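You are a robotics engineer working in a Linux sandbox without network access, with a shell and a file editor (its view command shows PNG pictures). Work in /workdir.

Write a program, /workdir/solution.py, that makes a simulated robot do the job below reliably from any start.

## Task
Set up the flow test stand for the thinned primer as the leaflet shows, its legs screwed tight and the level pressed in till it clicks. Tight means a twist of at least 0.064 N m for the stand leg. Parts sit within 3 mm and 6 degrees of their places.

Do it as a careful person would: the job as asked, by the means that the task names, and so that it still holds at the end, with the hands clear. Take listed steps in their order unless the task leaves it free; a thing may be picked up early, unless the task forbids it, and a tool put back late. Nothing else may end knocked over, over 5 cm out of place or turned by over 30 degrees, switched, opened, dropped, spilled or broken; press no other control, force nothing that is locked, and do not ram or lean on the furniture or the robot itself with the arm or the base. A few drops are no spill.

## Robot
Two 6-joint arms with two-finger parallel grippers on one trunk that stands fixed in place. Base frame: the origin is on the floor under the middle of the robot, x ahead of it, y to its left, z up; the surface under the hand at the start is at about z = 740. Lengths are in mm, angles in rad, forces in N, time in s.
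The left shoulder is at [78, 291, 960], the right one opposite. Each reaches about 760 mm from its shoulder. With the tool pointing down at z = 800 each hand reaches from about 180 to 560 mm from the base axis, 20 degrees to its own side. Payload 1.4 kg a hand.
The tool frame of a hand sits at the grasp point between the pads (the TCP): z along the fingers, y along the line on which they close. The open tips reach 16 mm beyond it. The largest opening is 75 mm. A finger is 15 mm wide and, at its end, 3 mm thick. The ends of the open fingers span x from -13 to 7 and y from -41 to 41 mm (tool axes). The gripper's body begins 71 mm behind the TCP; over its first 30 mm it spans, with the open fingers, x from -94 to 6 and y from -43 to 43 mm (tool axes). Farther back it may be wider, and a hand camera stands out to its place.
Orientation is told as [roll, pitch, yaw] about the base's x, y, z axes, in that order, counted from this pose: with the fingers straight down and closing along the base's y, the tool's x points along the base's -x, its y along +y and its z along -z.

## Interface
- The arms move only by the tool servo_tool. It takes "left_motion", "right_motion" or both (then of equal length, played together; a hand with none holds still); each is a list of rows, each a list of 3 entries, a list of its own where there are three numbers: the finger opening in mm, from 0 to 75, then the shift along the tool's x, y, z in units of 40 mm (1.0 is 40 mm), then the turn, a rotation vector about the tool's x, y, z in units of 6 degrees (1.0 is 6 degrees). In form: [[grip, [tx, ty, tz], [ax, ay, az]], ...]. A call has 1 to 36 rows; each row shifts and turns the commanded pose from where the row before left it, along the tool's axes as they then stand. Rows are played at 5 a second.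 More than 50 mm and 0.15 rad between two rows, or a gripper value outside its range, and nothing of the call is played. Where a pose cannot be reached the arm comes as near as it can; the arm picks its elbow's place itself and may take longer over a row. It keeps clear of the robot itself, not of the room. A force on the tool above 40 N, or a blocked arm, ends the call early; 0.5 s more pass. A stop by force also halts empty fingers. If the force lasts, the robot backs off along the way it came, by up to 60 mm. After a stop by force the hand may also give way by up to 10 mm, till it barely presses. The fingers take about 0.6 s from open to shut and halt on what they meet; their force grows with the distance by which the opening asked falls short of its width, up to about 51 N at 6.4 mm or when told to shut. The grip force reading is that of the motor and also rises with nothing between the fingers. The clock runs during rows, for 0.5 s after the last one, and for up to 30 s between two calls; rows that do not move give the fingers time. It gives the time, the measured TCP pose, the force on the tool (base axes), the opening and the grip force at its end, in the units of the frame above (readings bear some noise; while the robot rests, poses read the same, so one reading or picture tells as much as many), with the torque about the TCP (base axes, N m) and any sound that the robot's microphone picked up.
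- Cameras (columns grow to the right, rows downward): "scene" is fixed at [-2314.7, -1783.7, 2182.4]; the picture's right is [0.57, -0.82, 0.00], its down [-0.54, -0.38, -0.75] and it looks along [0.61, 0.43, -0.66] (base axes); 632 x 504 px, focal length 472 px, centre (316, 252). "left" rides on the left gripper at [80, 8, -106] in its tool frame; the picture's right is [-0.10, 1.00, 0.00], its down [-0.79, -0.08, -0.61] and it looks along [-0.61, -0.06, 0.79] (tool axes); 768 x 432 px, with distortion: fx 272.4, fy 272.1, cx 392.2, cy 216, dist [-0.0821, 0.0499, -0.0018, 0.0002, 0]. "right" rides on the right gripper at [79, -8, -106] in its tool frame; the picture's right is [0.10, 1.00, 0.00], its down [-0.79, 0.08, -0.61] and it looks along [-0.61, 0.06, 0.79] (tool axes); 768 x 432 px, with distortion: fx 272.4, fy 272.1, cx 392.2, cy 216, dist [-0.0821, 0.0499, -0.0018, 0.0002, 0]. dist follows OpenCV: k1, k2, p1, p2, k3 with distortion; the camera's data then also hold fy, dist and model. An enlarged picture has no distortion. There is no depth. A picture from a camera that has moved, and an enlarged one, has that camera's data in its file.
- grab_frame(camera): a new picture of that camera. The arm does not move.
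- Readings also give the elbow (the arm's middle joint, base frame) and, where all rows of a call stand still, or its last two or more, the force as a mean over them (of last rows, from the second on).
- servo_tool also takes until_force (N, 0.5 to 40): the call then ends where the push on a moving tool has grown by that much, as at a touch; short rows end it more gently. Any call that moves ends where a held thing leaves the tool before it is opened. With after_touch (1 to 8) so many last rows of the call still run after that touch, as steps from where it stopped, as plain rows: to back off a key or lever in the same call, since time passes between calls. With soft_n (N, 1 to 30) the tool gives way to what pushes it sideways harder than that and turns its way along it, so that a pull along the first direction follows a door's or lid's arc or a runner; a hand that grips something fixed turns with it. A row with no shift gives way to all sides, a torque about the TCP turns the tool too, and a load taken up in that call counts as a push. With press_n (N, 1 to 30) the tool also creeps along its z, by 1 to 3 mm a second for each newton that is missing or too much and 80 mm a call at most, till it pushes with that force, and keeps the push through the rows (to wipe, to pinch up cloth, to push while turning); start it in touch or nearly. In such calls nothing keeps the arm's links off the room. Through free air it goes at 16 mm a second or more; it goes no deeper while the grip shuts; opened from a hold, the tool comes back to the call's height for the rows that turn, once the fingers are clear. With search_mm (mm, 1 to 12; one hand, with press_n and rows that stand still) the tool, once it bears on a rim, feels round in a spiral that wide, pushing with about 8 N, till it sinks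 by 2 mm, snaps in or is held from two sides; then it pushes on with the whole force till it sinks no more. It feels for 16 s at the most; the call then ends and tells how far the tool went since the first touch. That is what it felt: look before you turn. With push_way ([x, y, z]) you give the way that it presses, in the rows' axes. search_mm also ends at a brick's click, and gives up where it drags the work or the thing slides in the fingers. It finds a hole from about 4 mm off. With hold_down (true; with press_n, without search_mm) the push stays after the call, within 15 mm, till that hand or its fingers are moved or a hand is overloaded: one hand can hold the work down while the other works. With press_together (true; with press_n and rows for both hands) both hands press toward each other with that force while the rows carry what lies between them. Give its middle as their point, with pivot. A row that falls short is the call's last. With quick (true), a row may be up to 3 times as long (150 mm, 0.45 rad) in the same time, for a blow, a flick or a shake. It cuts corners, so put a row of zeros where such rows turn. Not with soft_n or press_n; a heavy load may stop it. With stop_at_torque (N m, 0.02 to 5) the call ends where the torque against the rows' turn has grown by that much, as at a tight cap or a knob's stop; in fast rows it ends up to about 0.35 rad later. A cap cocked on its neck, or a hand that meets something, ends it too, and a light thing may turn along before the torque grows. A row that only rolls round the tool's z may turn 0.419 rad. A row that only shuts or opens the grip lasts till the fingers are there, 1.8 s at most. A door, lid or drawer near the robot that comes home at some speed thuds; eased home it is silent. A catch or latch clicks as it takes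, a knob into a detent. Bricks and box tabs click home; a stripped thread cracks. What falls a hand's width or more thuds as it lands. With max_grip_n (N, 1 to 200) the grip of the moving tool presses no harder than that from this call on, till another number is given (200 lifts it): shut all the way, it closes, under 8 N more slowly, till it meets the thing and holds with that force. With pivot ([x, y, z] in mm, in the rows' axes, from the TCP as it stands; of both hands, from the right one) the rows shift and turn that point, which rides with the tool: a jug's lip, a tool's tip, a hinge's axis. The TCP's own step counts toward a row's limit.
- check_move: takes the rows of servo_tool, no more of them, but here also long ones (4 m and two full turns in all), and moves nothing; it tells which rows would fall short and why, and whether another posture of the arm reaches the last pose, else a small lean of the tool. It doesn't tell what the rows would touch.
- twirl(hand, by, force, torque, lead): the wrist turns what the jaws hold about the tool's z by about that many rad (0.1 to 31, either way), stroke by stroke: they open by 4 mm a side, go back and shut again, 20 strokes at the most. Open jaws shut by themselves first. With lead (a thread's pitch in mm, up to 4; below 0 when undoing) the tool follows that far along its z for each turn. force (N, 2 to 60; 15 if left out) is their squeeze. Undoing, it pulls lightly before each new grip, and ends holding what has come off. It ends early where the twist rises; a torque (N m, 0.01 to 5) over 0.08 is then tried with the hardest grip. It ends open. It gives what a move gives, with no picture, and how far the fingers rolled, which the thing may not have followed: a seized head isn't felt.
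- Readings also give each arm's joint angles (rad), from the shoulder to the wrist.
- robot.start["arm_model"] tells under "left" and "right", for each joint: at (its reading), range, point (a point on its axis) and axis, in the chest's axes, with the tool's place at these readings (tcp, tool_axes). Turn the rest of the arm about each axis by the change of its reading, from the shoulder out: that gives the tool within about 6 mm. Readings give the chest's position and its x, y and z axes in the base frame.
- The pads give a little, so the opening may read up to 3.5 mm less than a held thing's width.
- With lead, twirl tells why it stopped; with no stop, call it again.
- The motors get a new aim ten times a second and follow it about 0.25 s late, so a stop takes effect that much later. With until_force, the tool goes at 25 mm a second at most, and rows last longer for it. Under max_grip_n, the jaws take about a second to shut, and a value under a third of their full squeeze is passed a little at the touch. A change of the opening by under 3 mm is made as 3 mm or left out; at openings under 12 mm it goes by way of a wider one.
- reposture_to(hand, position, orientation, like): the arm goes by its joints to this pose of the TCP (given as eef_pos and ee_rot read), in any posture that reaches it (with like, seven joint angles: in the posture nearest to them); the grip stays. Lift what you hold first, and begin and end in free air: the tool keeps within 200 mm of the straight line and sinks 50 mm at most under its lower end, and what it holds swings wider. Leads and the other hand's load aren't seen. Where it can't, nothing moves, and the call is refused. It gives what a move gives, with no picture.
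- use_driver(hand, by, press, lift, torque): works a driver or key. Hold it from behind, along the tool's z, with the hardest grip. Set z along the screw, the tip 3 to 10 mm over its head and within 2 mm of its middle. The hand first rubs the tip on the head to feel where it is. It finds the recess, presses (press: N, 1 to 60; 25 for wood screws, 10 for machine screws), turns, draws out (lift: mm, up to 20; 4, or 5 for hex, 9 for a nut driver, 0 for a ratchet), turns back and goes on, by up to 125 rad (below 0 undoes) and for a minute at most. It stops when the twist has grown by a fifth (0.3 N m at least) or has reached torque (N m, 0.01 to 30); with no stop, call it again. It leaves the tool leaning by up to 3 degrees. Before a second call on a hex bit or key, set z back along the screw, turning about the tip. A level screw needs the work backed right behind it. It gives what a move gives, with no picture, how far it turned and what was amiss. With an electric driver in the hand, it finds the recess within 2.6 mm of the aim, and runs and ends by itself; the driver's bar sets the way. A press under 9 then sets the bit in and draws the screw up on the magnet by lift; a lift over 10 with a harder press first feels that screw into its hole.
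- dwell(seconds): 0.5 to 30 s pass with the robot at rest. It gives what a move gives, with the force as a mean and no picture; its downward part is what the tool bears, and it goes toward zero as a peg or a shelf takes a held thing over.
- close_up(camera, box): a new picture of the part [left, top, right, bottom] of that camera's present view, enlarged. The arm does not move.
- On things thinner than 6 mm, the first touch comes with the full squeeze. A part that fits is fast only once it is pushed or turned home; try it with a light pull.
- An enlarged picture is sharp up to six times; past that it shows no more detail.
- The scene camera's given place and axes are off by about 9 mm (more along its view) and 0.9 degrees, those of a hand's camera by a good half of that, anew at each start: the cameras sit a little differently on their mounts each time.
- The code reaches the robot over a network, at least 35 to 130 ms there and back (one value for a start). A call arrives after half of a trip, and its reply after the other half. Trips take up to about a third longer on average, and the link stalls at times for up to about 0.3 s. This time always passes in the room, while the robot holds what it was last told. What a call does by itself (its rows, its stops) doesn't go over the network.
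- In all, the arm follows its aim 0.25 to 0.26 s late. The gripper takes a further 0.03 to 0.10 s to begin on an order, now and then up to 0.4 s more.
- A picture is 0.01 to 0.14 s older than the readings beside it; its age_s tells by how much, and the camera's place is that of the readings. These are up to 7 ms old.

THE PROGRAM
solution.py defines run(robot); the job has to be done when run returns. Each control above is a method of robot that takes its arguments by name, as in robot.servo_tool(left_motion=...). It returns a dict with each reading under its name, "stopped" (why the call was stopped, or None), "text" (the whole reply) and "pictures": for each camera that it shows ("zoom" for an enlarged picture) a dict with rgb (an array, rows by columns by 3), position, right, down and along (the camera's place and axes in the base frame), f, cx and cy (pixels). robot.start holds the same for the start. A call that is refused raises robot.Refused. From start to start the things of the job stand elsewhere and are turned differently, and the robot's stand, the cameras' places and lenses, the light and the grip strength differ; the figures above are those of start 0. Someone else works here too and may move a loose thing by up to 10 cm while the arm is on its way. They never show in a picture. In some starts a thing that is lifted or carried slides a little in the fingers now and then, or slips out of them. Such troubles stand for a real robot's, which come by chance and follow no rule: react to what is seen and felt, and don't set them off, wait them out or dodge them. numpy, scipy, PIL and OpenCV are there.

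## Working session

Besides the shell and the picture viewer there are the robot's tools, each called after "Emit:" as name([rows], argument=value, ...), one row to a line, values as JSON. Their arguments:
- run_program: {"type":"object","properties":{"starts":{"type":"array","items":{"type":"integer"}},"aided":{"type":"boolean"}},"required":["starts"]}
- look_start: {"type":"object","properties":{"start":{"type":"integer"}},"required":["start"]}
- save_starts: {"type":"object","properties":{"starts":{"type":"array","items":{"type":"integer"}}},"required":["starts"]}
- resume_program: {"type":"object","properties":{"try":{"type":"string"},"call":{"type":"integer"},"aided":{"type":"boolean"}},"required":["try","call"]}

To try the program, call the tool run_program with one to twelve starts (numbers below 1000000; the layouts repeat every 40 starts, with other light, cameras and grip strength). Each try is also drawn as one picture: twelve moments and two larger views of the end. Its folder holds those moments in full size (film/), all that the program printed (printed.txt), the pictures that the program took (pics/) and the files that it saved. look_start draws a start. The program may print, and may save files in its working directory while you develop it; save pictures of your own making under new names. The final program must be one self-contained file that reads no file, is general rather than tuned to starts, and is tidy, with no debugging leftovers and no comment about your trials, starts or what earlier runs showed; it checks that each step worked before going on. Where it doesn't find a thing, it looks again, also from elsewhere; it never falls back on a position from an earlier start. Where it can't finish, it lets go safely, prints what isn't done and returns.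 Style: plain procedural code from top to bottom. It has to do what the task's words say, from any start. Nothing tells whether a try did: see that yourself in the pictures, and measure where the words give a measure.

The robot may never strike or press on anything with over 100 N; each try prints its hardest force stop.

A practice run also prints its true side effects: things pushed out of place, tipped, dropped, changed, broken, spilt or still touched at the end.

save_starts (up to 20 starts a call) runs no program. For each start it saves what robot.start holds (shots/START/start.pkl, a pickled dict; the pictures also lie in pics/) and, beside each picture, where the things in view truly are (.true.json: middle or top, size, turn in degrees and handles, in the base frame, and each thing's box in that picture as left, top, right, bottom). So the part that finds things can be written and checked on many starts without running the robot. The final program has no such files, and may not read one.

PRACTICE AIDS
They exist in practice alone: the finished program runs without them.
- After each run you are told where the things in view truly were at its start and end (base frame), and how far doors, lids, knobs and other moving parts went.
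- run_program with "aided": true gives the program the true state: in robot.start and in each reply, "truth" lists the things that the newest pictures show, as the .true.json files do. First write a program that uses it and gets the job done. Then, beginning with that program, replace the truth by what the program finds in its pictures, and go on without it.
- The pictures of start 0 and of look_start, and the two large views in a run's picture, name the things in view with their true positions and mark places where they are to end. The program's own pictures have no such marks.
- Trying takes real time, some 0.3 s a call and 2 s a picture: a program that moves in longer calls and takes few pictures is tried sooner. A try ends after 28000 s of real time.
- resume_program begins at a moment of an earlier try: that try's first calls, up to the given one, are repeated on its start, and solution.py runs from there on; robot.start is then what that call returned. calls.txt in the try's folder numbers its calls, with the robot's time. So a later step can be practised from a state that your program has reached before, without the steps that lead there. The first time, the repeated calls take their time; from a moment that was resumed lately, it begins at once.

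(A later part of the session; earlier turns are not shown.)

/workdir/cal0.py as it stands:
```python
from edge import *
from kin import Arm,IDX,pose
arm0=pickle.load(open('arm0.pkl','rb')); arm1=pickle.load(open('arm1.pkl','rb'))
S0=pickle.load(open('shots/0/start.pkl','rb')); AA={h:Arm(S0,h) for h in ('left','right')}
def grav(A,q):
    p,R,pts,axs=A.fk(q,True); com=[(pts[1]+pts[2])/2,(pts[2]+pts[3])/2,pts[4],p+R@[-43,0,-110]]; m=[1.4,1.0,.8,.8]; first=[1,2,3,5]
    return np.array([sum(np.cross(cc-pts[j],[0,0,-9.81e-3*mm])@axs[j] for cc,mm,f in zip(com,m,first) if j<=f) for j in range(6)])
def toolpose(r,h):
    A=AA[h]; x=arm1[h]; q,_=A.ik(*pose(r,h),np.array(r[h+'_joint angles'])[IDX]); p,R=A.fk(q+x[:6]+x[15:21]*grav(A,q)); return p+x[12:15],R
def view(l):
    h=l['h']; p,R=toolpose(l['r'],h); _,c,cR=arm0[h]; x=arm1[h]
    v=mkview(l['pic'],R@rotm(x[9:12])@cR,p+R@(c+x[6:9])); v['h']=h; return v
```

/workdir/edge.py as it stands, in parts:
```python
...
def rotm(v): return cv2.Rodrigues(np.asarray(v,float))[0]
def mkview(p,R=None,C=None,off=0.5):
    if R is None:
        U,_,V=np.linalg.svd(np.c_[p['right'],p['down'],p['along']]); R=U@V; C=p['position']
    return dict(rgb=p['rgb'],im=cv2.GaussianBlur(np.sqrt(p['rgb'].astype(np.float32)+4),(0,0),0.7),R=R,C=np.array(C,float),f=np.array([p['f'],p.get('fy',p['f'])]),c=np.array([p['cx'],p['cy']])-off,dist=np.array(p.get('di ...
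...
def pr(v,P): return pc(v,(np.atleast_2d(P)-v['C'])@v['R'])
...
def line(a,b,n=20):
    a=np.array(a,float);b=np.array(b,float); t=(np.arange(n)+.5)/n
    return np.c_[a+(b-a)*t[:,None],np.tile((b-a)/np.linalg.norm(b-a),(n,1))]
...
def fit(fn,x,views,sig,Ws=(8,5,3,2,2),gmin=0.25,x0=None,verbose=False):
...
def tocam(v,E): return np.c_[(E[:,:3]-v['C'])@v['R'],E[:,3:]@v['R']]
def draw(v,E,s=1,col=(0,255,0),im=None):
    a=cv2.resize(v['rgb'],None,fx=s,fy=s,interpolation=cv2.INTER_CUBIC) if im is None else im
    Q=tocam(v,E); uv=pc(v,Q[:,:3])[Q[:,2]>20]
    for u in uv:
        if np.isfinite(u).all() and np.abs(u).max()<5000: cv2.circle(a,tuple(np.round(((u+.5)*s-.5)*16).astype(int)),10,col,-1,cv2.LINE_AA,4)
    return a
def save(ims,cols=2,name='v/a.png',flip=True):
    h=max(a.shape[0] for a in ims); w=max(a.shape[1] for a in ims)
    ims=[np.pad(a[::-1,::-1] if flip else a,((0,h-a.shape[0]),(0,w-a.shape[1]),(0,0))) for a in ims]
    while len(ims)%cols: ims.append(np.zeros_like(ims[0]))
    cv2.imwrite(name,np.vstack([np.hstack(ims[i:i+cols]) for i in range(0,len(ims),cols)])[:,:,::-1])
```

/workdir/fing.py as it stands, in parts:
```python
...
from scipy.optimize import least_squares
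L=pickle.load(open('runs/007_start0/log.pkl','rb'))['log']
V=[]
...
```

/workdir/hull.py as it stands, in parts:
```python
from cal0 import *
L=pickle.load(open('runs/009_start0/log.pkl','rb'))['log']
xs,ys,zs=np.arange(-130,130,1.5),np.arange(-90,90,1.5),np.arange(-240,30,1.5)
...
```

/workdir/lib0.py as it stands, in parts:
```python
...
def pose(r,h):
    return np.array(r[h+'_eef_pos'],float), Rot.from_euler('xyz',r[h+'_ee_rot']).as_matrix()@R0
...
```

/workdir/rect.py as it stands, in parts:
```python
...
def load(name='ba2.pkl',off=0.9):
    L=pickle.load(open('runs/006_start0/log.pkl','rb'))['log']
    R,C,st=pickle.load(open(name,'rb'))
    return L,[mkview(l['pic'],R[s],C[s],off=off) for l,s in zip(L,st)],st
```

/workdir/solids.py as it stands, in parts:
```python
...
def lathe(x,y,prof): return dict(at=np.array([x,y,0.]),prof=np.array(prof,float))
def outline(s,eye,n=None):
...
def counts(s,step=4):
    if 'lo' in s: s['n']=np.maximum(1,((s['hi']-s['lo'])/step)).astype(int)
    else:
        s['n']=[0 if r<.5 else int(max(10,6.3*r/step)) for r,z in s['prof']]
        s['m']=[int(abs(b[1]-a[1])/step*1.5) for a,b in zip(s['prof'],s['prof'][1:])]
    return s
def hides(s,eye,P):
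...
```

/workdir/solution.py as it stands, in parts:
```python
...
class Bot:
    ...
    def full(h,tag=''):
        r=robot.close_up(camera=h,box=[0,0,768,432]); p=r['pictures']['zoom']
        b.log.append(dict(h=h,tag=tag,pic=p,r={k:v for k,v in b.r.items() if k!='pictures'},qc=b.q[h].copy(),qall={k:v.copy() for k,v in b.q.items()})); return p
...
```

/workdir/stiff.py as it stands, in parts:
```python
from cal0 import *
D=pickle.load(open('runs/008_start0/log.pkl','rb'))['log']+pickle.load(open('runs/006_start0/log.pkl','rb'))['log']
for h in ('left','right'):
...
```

```bash
cd /workdir; cat > rect2.py <<'E'
from cal0 import *
L=pickle.load(open('runs/008_start0/log.pkl','rb'))['log']; L7=pickle.load(open('runs/007_start0/log.pkl','rb'))['log']; L9=pickle.load(open('runs/009_start0/log.pkl','rb'))['log']
xs,ys=np.meshgrid(np.arange(1150,150,-2.),np.arange(700,-900,-2.),indexing='ij'); P=np.c_[xs.ravel(),ys.ravel(),np.full(xs.size,740)]
ims=[]
for l in (L7[1],L[9],L9[19],L[71]):
    v=view(l); uv=pr(v,P).astype(np.float32); uv[((P-v['C'])@v['R'])[:,2]<10]=-9
    im=cv2.remap(v['rgb'],uv[:,0].reshape(xs.shape),uv[:,1].reshape(xs.shape),1)
    for t in range(-900,1200,100):
        cv2.line(im,((700-t)//2,0),((700-t)//2,8),(0,255,0)); cv2.putText(im,str(t),((700-t)//2,20),0,.35,(0,255,0)); cv2.line(im,(0,(1150-t)//2),(8,(1150-t)//2),(0,255,0)); cv2.putText(im,str(t),(10,(1150-t)//2),0,.35,(0,255,0))
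    ims.append(im)
save(ims,2,flip=False)
E
python3 rect2.py
```

```text
(no output)
```

View /workdir/v/a.png

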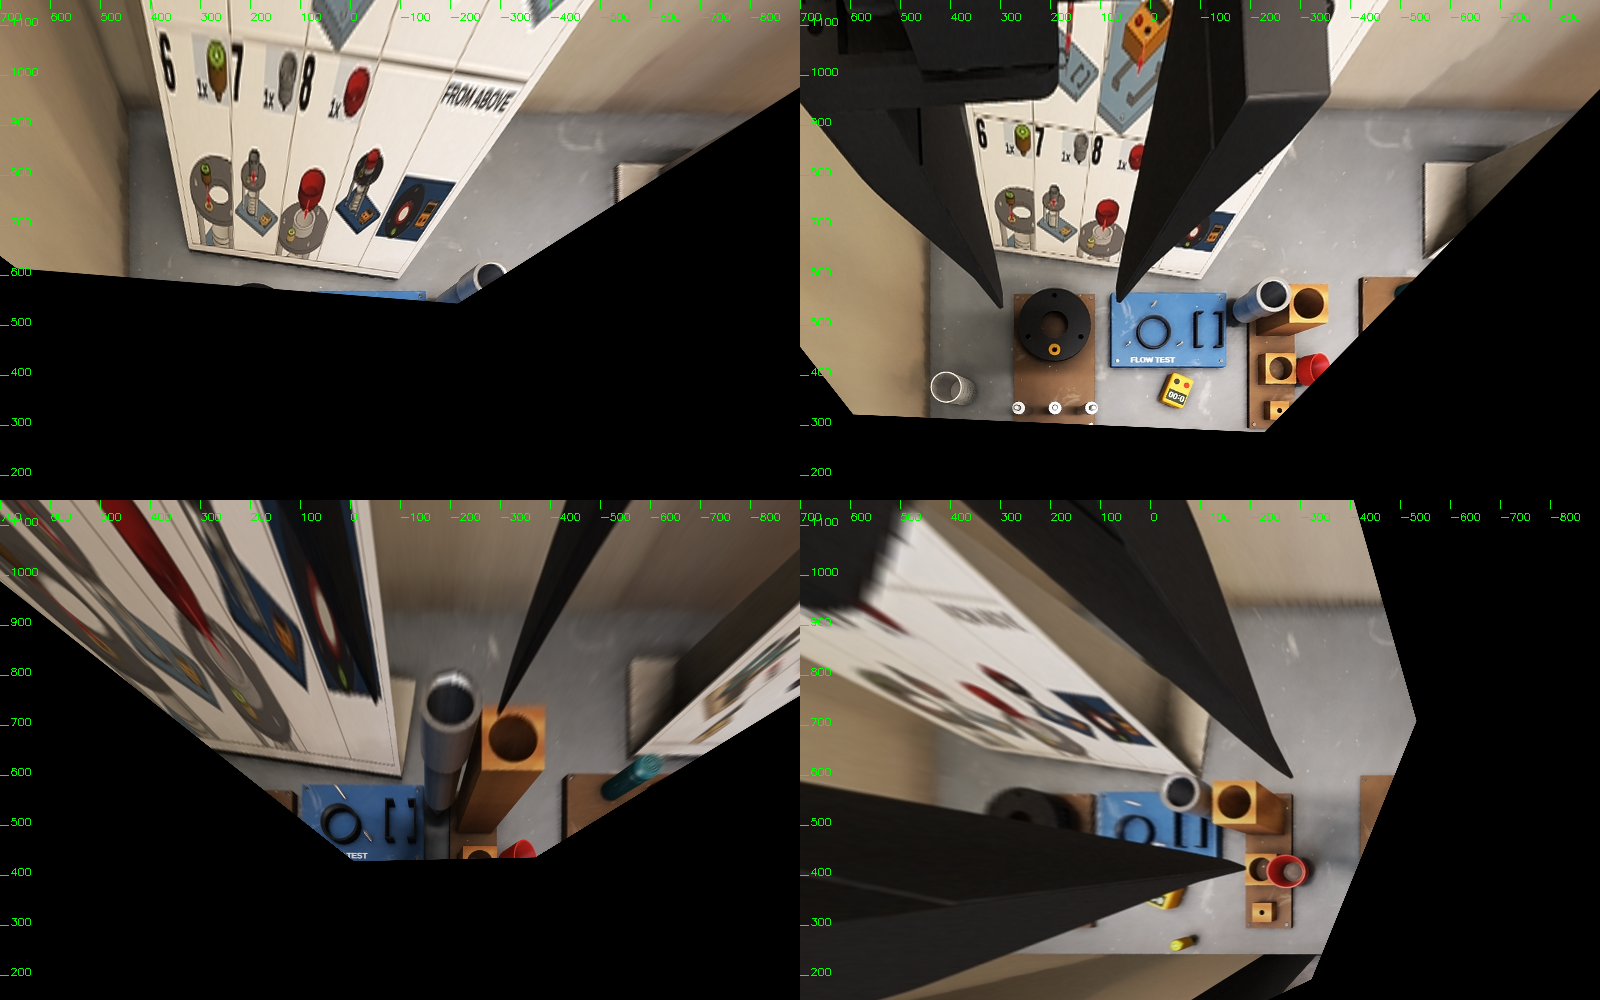

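```bash
cd /workdir; cat > fing2.py <<'E'
from cal0 import *
L=pickle.load(open('runs/007_start0/log.pkl','rb'))['log']
V=[]
for i in (1,2,3,4,5,6,7,8,13,14,15,16,17,18,19,20):
    l=L[i]; h=l['h']; p,R=pose(l['r'],h); v=mkview(l['pic']); v['R']=R.T@v['R']; v['C']=R.T@(v['C']-p); v['h']=h; v['gap']=l['r'][h+'_finger_gap']; V.append(v)
# outer curve (x,t,z) from base to tip, then tip, then back edge
M=np.array([[5.8,24.6,-54.5],[5.8,19.5,-42],[5.8,13,-26],[5.8,7.6,-11],[5.8,4.6,3],[5.8,2.9,14.5],[5.0,0.3,15.5],[-3,0.3,15.0],[-8,0.3,11],[-17.5,0.3,1],[-31,1.1,-14],[-44,2,-29.5]])
segs=[(i,i+1) for i in range(len(M)-1)]
n=[8,10,10,10,8,3,8,6,10,12,10]
def model(M,gap):
    return np.vstack([line((M[a]+[0,gap/2,0])*[1,s,1],(M[b]+[0,gap/2,0])*[1,s,1],k) for s in (1,-1) for (a,b),k in zip(segs,n)])
def fn(x,i,v):
    k=6*(v['h']=='right'); E=model(x[12:].reshape(-1,3),v['gap']); R=rotm(x[k+3:k+6])@v['R']; C=v['C']+x[k:k+3]
    return np.c_[(E[:,:3]-C)@R,E[:,3:]@R]
x=np.r_[0.3,-.3,0.3,0,0,0,-5.7,-0.8,6,0,0,0,M.ravel()]
sig=np.r_[.1,1,.1,.005,.0002,.005,2,2,2,.005,.005,.005,np.tile([.3,.5,.3],len(M))]
x,sd,q=fit(fn,x,V,sig,Ws=(8,5,3,2,2,2),verbose=True)
print(x[:12]*np.tile([1,1,1,57.3,57.3,57.3],2),sd[:12]*np.tile([1,1,1,57.3,57.3,57.3],2)); print(x[12:].reshape(-1,3).round(2).tolist())
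ims=[]
for i in (0,2,10,14):
    v=V[i]; k=6*(v['h']=='right'); w=dict(v,R=rotm(x[k+3:k+6])@v['R'],C=v['C']+x[k:k+3]); ims.append(draw(w,model(x[12:].reshape(-1,3),v['gap'])))
save(ims)
M=x[12:].reshape(-1,3); out=[]
for s in range(20):
    d=pickle.load(open('shots/%d/start.pkl'%s,'rb'))
    for h in ('left','right'):
        p,R=pose(d,h); v=mkview(d['pictures'][h],off=0.1); v['R']=R.T@v['R']; v['C']=R.T@(v['C']-p); v['h']='left'; v['gap']=d[h+'_finger_gap']
        best=None
        for dx in (-5,0,5):
          for dy in (-5,0,5):
            y,sd,q=fit(lambda x,i,v:fn(np.r_[x,np.zeros(6),M.ravel()],i,v),[dx*.79,dy,dx*.61,0,0,0],[v],[4,4,4,.007,.007,.007],Ws=(8,5,3,2),x0=np.zeros(6))
            if best is None or q>best[0]: best=(q,y)
        out.append(np.r_[best[0],best[1]*[1,1,1,57.3,57.3,57.3],v['C']])
out=np.array(out); print(out[:8]); print('mean',out.mean(0),'\nsd',out.std(0),'\nmin',out.min(0),out.max(0)); print(out[::2].mean(0),out[1::2].mean(0))
E
python3 fing2.py
```

```text
inl 0.89 2818 rms 0.43
[ 0.34 -1.61  0.31 -0.25  0.   -0.71 -5.95  0.09  6.9   0.46 -0.07  0.01] [0.08 0.14 0.09 0.04 0.01 0.06 0.16 0.14 0.17 0.04 0.09 0.05]
[[5.95, 24.93, -54.45], [5.88, 19.88, -41.94], [5.88, 13.09, -25.98], [5.54, 7.39, -11.23], [5.66, 4.87, 3.02], [5.8, 2.66, 14.56], [4.93, 0.17, 15.37], [-3.1, -0.01, 14.99], [-8.05, -0.04, 11.1], [-17.46, 0.01, 0.95], [-30.97, 0.89, -14.03], [-44.06, 1.75, -29.46]]
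[[   0.96    0.01   -0.04    0.19    0.02    0.09   -0.15   79.59    7.99 -106.26]
 [   0.94   -6.07   -0.2     6.17    0.22   -0.12   -0.05   80.23   -7.33 -106.45]
 [   0.95    4.67    5.89   -3.88   -0.38    0.01   -0.06   79.33    7.7  -106.3 ]
 [   0.96    4.24    0.24   -1.23   -0.18   -0.27    0.1    78.65   -7.25 -106.21]
 [   0.96   -9.39   -0.81    5.16   -0.24   -0.16    0.09   79.45    7.64 -105.93]
 [   0.97    1.3     1.85    2.08   -0.03   -0.01   -0.03   79.     -8.6  -106.38]
 [   0.94   -2.27   -0.45    3.11   -0.07    0.11   -0.04   79.58    7.78 -106.05]
 [   0.93   -1.66   -0.06    9.88    0.09    0.33   -0.11   78.46   -7.18 -105.99]]
mean [   0.92   -0.76    0.4     0.67   -0.1     0.02   -0.01   79.5     0.02 -106.15] 
sd [0.07 3.99 2.82 4.55 0.23 0.16 0.11 0.54 7.82 0.2 ] 
min [   0.63   -9.39   -5.26  -11.13   -0.49   -0.27   -0.26   78.26   -8.86 -106.51] [   0.99    7.11    8.02    9.88    0.33    0.37    0.25   80.64    8.14 -105.46]
[   0.89   -1.06    0.78    1.     -0.12    0.01   -0.02   79.56    7.83 -106.11] [   0.96   -0.46    0.03    0.34   -0.08    0.02   -0.     79.44   -7.78 -106.19]
```

View /workdir/v/a.png

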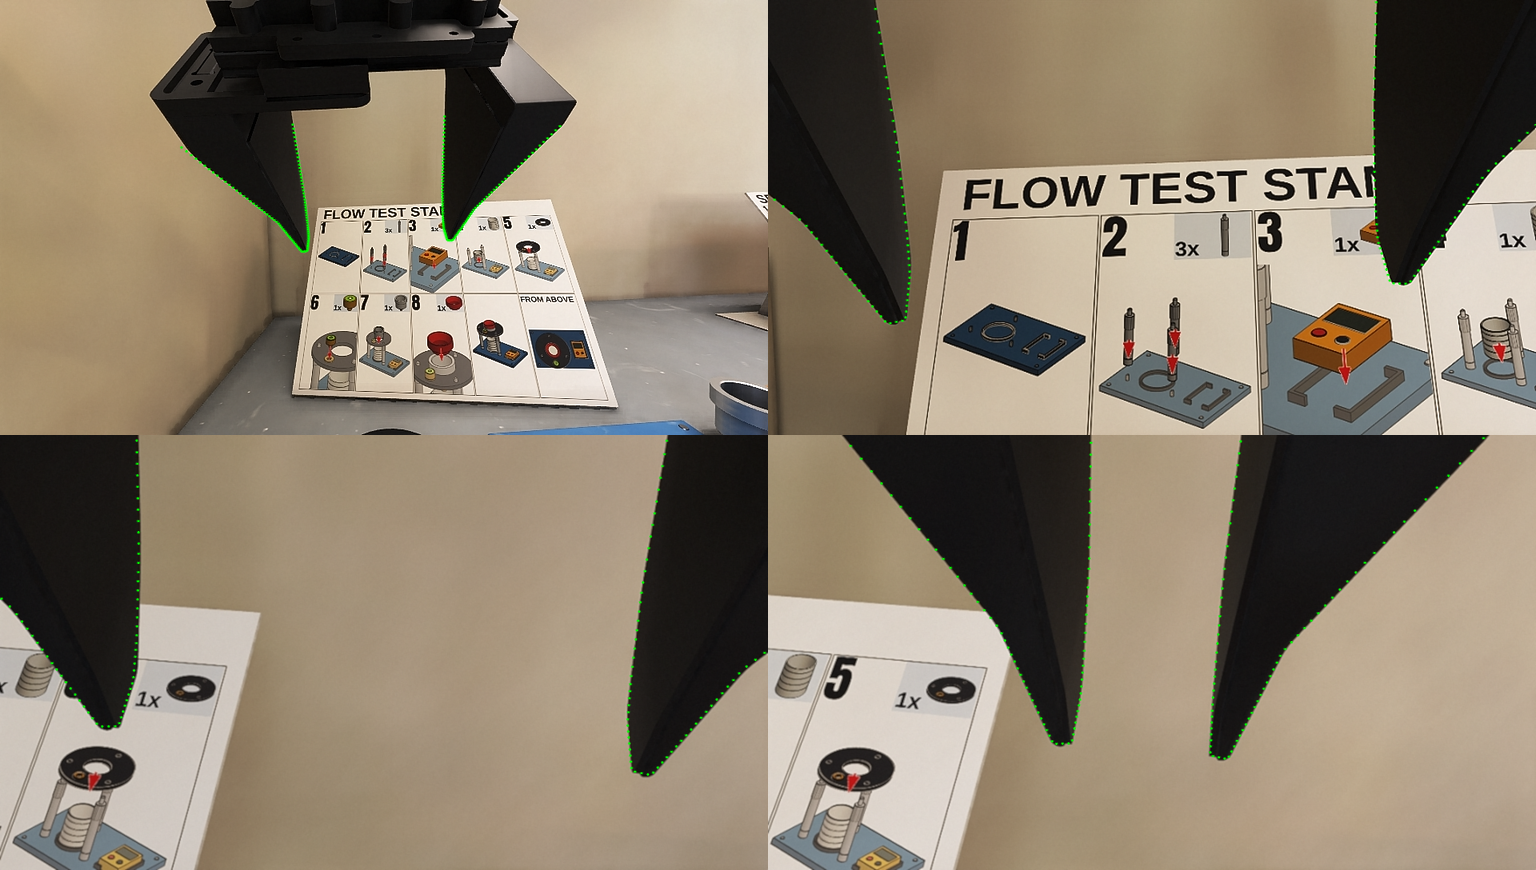

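```bash
cd /workdir; cat > prof.py <<'E'
import sys
from cal0 import *
from solids import *
LL={r:pickle.load(open('runs/%s_start0/log.pkl'%r,'rb'))['log'] for r in ('006','008','009')}
def run(name,idx,p0,prof,T0,tilt=0.01,Ws=(14,10,6,4,3,2,2),extra=None):
    V=[view(LL[r][i]) for r,i in idx]; keys=list(p0); n=len(keys)
    S0=counts(lathe(0,0,prof(**p0)),1.5); cache={}
    def geo(x,i,v):
        s=lathe(0,0,prof(**dict(zip(keys,x)))); s['n']=S0['n']; s['m']=S0['m']; R=rotm([x[n+3],x[n+4],0]); p=x[n:n+3]+x[n+5+3*i:n+8+3*i]
        eye=(v['C']-p)@R; E=outline(s,eye); return s,eye,E,R,p
    def fn(x,i,v):
        s,eye,E,R,p=geo(x,i,v); E=np.where(hides(s,eye,np.nan_to_num(E[:,:3]))[:,None],np.nan,E)
        return tocam(v,np.c_[E[:,:3]@R.T+p,E[:,3:]@R.T])
    x=np.r_[list(p0.values()),T0,np.zeros(3*len(V))]; sig=np.r_[[.02 if k[0]=='_' else 1 for k in keys],2,2,.3 if tilt<.02 else 3,tilt,tilt,np.full(3*len(V),.8)]
    x,sd,q=fit(fn,x,V,sig,Ws=Ws,verbose=True,gmin=.15); print(name,'  '.join('%s=%.2f(%.2f)'%a for a in zip(keys,x,sd)),x[n:])
    ims=[]
    for i,v in enumerate(V[:3]):
        s,eye,E,R,p=geo(x,i,v); E=E[~hides(s,eye,np.nan_to_num(E[:,:3]))]; w=dict(v,rgb=(255*(v['rgb']/255)**.6).astype(np.uint8)); a=draw(w,np.c_[E[:,:3]@R.T+p,E[:,3:]])
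        u=int(np.clip(pr(v,p)[0,0],250,518)); ims.append(a[:,u-250:u+250])
    return ims
ims=run('cup',[('009',20),('009',22),('008',74),('008',66),('006',38)],dict(rn=4.5,zn=7,rm=6,zm=9,zc=22,rb=25,zk=52,_R=29,_H=66,ri=22.5,rj=21.5),
  lambda rn,zn,rm,zm,zc,rb,zk,_R,_H,ri,rj:[(0,0),(rn,0),(rn,zn),(rm,zn),(rb,zc),(rb,zk),(_R,zk),(_R,_H),(ri,_H),(rj,_H-1),(rj,zc),(0,zm)],[520,-171,740,0,0])
ims+=run('level',[('009',30),('009',28),('006',47),('006',49)],dict(rp=4,zb=8,R=11,zt=20,rc=10.3,zu=20.6,rg=9,zg=21,r1=4,r2=3.3,r3=2.4),
  lambda rp,zb,R,zt,rc,zu,rg,zg,r1,r2,r3:[(0,0),(rp,0),(rp,zb),(R,zb),(R,zt),(rc,zu),(rg,zu),(r1,zg),(r3,zg),(0,zg)],[270,-86,740,0,0])
ims+=run('sieve',[('009',26),('009',24),('008',73),('008',2),('008',5),('008',66)],dict(r0=20,r1=22,zk=13,_R=29,_H=28,ri=27,rm=18,zm=1.5),
  lambda r0,r1,zk,_R,_H,ri,rm,zm:[(0,0),(r0,0),(r1,zk),(_R,zk),(_R,_H),(ri,_H),(rm,zm),(0,zm)],[406,-292,745,.225,0],tilt=.03,Ws=(25,16,10,6,4,3,2,2))
ims+=run('beaker',[('006',27),('008',40)],dict(r0=26,R=26,_H=60,ri=24,z1=12,z2=22,z3=32,z4=42,z5=52,zb=2),
  lambda r0,R,_H,ri,z1,z2,z3,z4,z5,zb:[(0,0),(r0,0),(R,z1),(R,z2),(R,z3),(R,z4),(R,z5),(R,_H),(ri,_H),(ri,zb),(0,zb)],[367,371,740,0,0])
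save(ims,3)
E
python3 prof.py
```

```text
inl 0.84 2148 rms 0.33
cup rn=5.25(0.08)  zn=6.58(0.42)  rm=5.89(0.55)  zm=9.00(1.00)  zc=21.92(0.06)  rb=24.96(0.04)  zk=49.98(0.05)  _R=29.00(0.02)  _H=66.00(0.02)  ri=22.84(0.04)  rj=21.77(0.04) [ 519.98 -171.99  739.88   -0.      0.      0.01   -1.77   -0.92   -0.77    0.69   -0.05    1.1    -0.     -0.57   -0.03   -0.76    1.14   -0.31    1.69   -0.5 ]
inl 0.46 741 rms 0.49
level rp=3.71(0.21)  zb=8.68(0.23)  R=10.43(0.06)  zt=19.96(0.23)  rc=10.24(0.06)  zu=20.48(0.22)  rg=10.22(0.06)  zg=21.22(0.22)  r1=3.44(0.05)  r2=3.30(1.00)  r3=2.96(0.05) [269.82 -84.7  740.04   0.     0.     0.17  -0.22   0.05  -0.6    0.58   0.51  -0.11   0.02  -0.06   0.51  -0.18  -0.24]
inl 0.73 2293 rms 0.37
sieve r0=19.86(0.07)  r1=21.84(0.16)  zk=11.95(0.05)  _R=28.98(0.02)  _H=28.00(0.02)  ri=26.87(0.03)  rm=18.41(0.08)  zm=1.22(0.10) [ 405.38 -293.62  744.08    0.23    0.      0.32   -0.16   -1.58    0.2     0.14   -1.57    1.3     1.4    -0.14   -0.49   -0.3     0.83   -1.62   -1.05    1.72    0.18   -0.27    0.67]
inl 0.41 1781 rms 0.48
beaker r0=25.01(0.13)  R=24.95(0.08)  _H=60.00(0.02)  ri=24.91(0.09)  z1=12.58(0.27)  z2=22.84(0.32)  z3=32.20(0.42)  z4=41.98(0.45)  z5=50.88(0.24)  zb=1.49(0.38) [366.08 372.2  739.98   0.01   0.    -0.12  -0.14  -0.12  -0.02   0.33  -0.04]
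```

View /workdir/v/a.png

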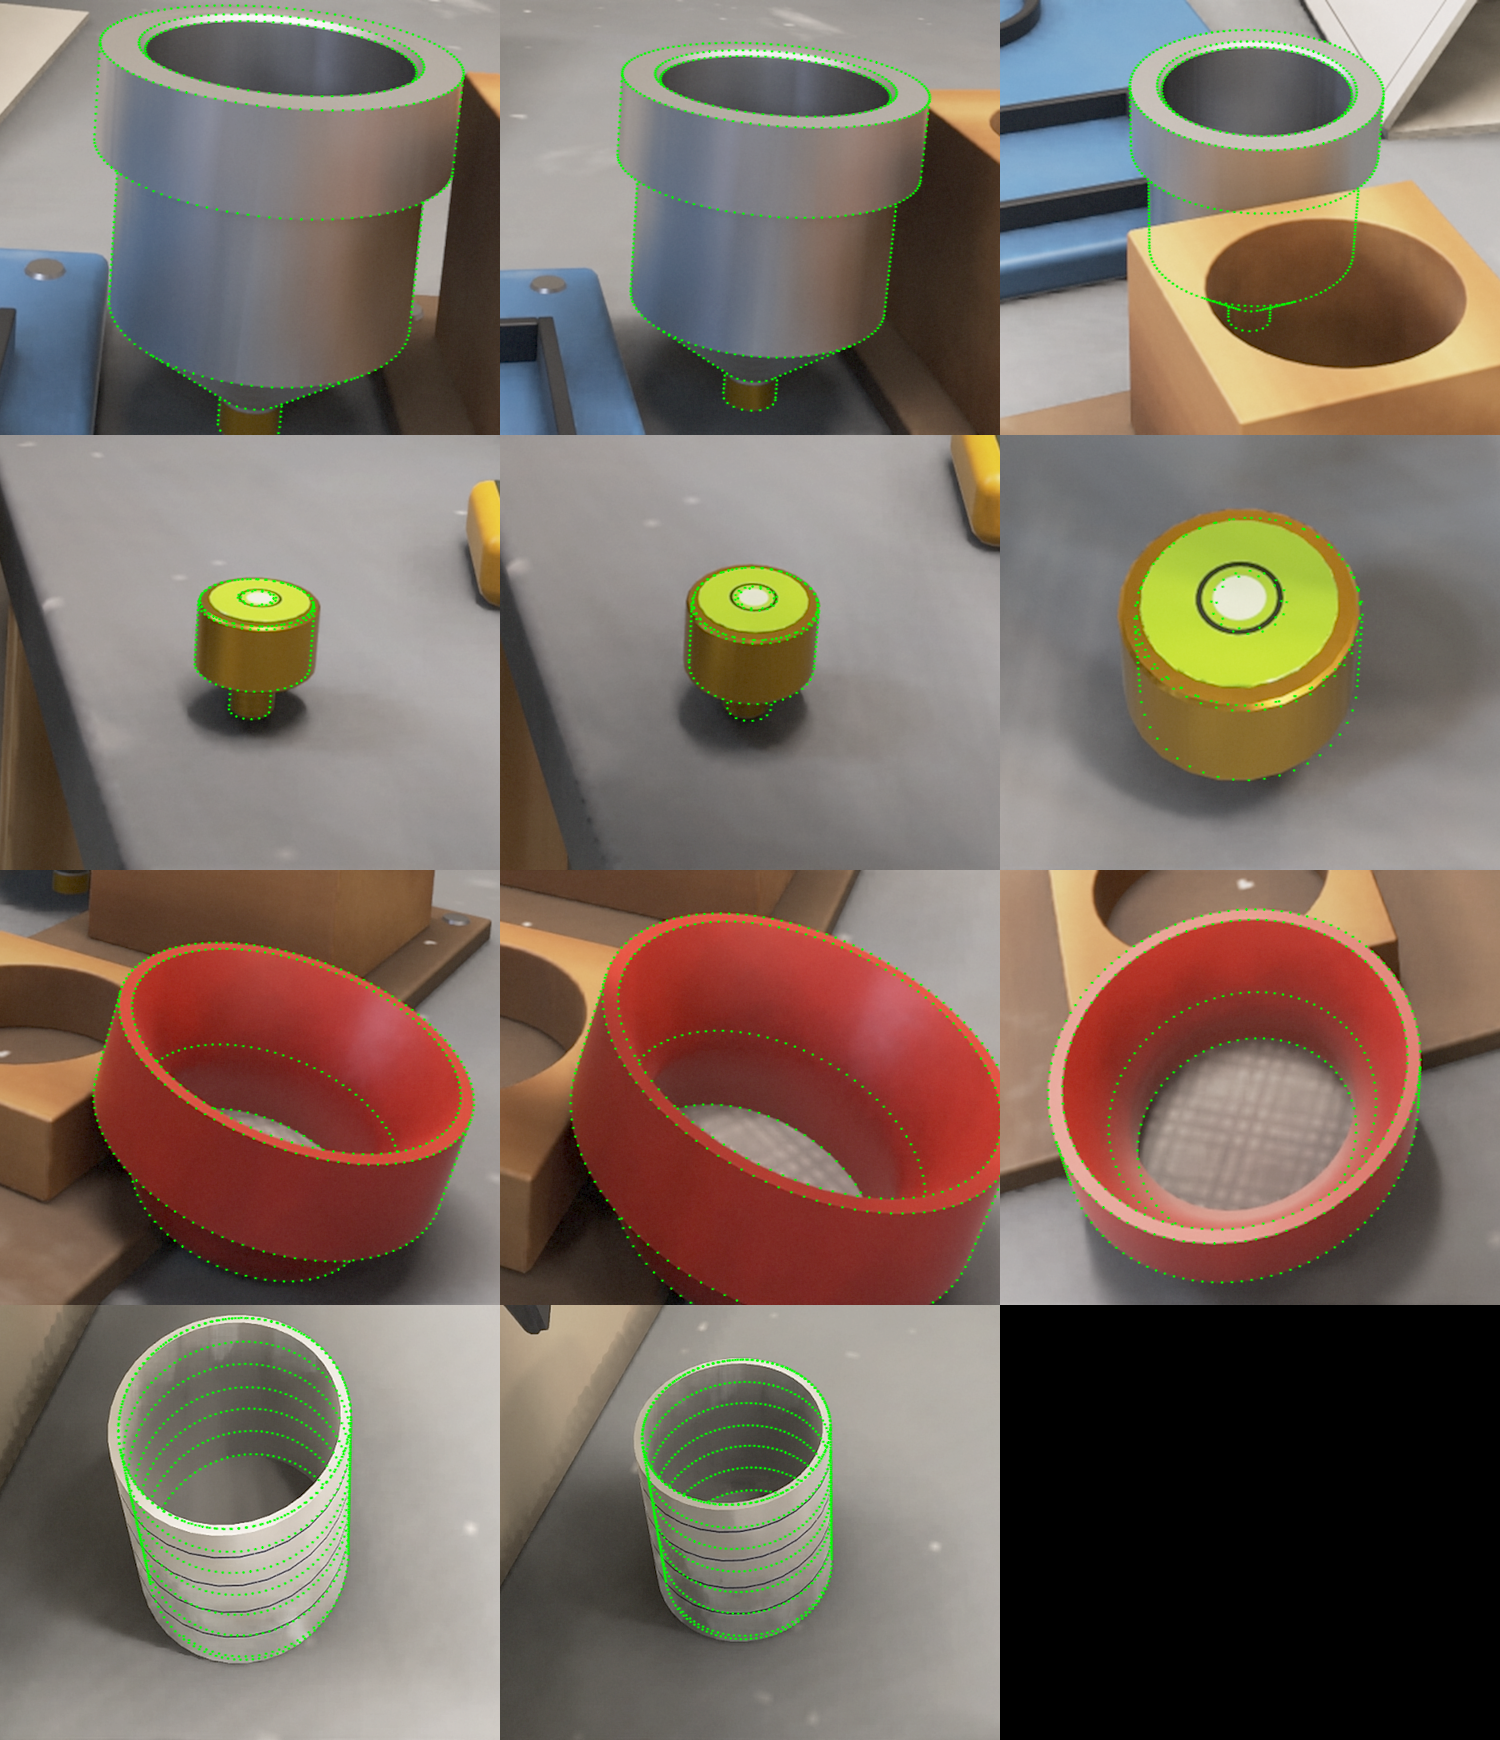

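```bash
cd /workdir; python3 - <<'E'
s=open('prof.py').read(); s=s[:s.index("ims=run('cup'")]; open('prof.py','w').write(s)
E
cat > prof2.py <<'E'
from prof import *
ims=run('level',[('009',30),('006',49),('006',47),('009',28)],dict(rp=4,zb=8,_R=11,zt=20,_rc=10.4,_zu=20.6,_rg=9,_zg=21,_r1=4,_r2=3.5,_r3=2.4),
  lambda rp,zb,_R,zt,_rc,_zu,_rg,_zg,_r1,_r2,_r3:[(0,0),(rp,0),(rp,zb),(_R,zb),(_R,zt),(_rc,_zu),(_rg,_zu),(_r1,_zg),(_r2,_zg),(_r3,_zg),(0,_zg)],[270,-85.5,740,0,0],Ws=(10,8,6,4,3,2,2,2))
ims+=run('beaker',[('006',27),('008',40)],dict(r0=26,_R=26,_H=60,_ri=24,z1=12,z2=24,z3=37,z4=50,zb=2),
  lambda r0,_R,_H,_ri,z1,z2,z3,z4,zb:[(0,0),(r0,0),(_R,z1),(_R,z2),(_R,z3),(_R,z4),(_R,_H),(_ri,_H),(_ri,zb),(0,zb)],[367,371,740,0,0],Ws=(6,4,3,3,2,2))
# stopwatch top view
v=view(LL['006'][43]); a=np.radians(68+90); xs,ys=np.meshgrid(np.arange(-40,40,.2),np.arange(-40,40,.2)); R=rotm([0,0,a])
P=np.c_[-ys.ravel(),-xs.ravel(),0*xs.ravel()]@R.T+[369,-47,757]; uv=pr(v,P).astype(np.float32); im=cv2.remap(v['rgb'],uv[:,0].reshape(xs.shape),uv[:,1].reshape(xs.shape),1)
for t in range(0,400,50): cv2.line(im,(t,0),(t,400),(0,255,0)); cv2.line(im,(0,t),(400,t),(0,255,0))
ims.append(im[::-1,::-1])
save(ims,3)
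E
python3 prof2.py
```

```text
inl 0.54 824 rms 0.44
level rp=3.77(0.11)  zb=8.64(0.08)  _R=10.99(0.02)  zt=19.84(0.06)  _rc=10.40(0.02)  _zu=20.60(0.02)  _rg=9.00(0.02)  _zg=21.00(0.02)  _r1=4.00(0.02)  _r2=3.50(0.02)  _r3=2.40(0.02) [269.86 -84.43 740.01   0.     0.01   0.72  -0.14   0.08   0.17  -0.58  -0.26  -0.09  -0.26  -0.24  -0.81   1.15   0.52]
inl 0.36 1184 rms 0.53
beaker r0=25.77(0.17)  _R=26.00(0.02)  _H=60.00(0.02)  _ri=24.00(0.02)  z1=11.95(0.36)  z2=23.96(0.29)  z3=36.96(0.23)  z4=49.76(0.22)  zb=1.79(0.45) [366.88 371.85 739.98   0.     0.01  -0.03  -0.23  -0.12   0.01   0.37  -0.  ]
```

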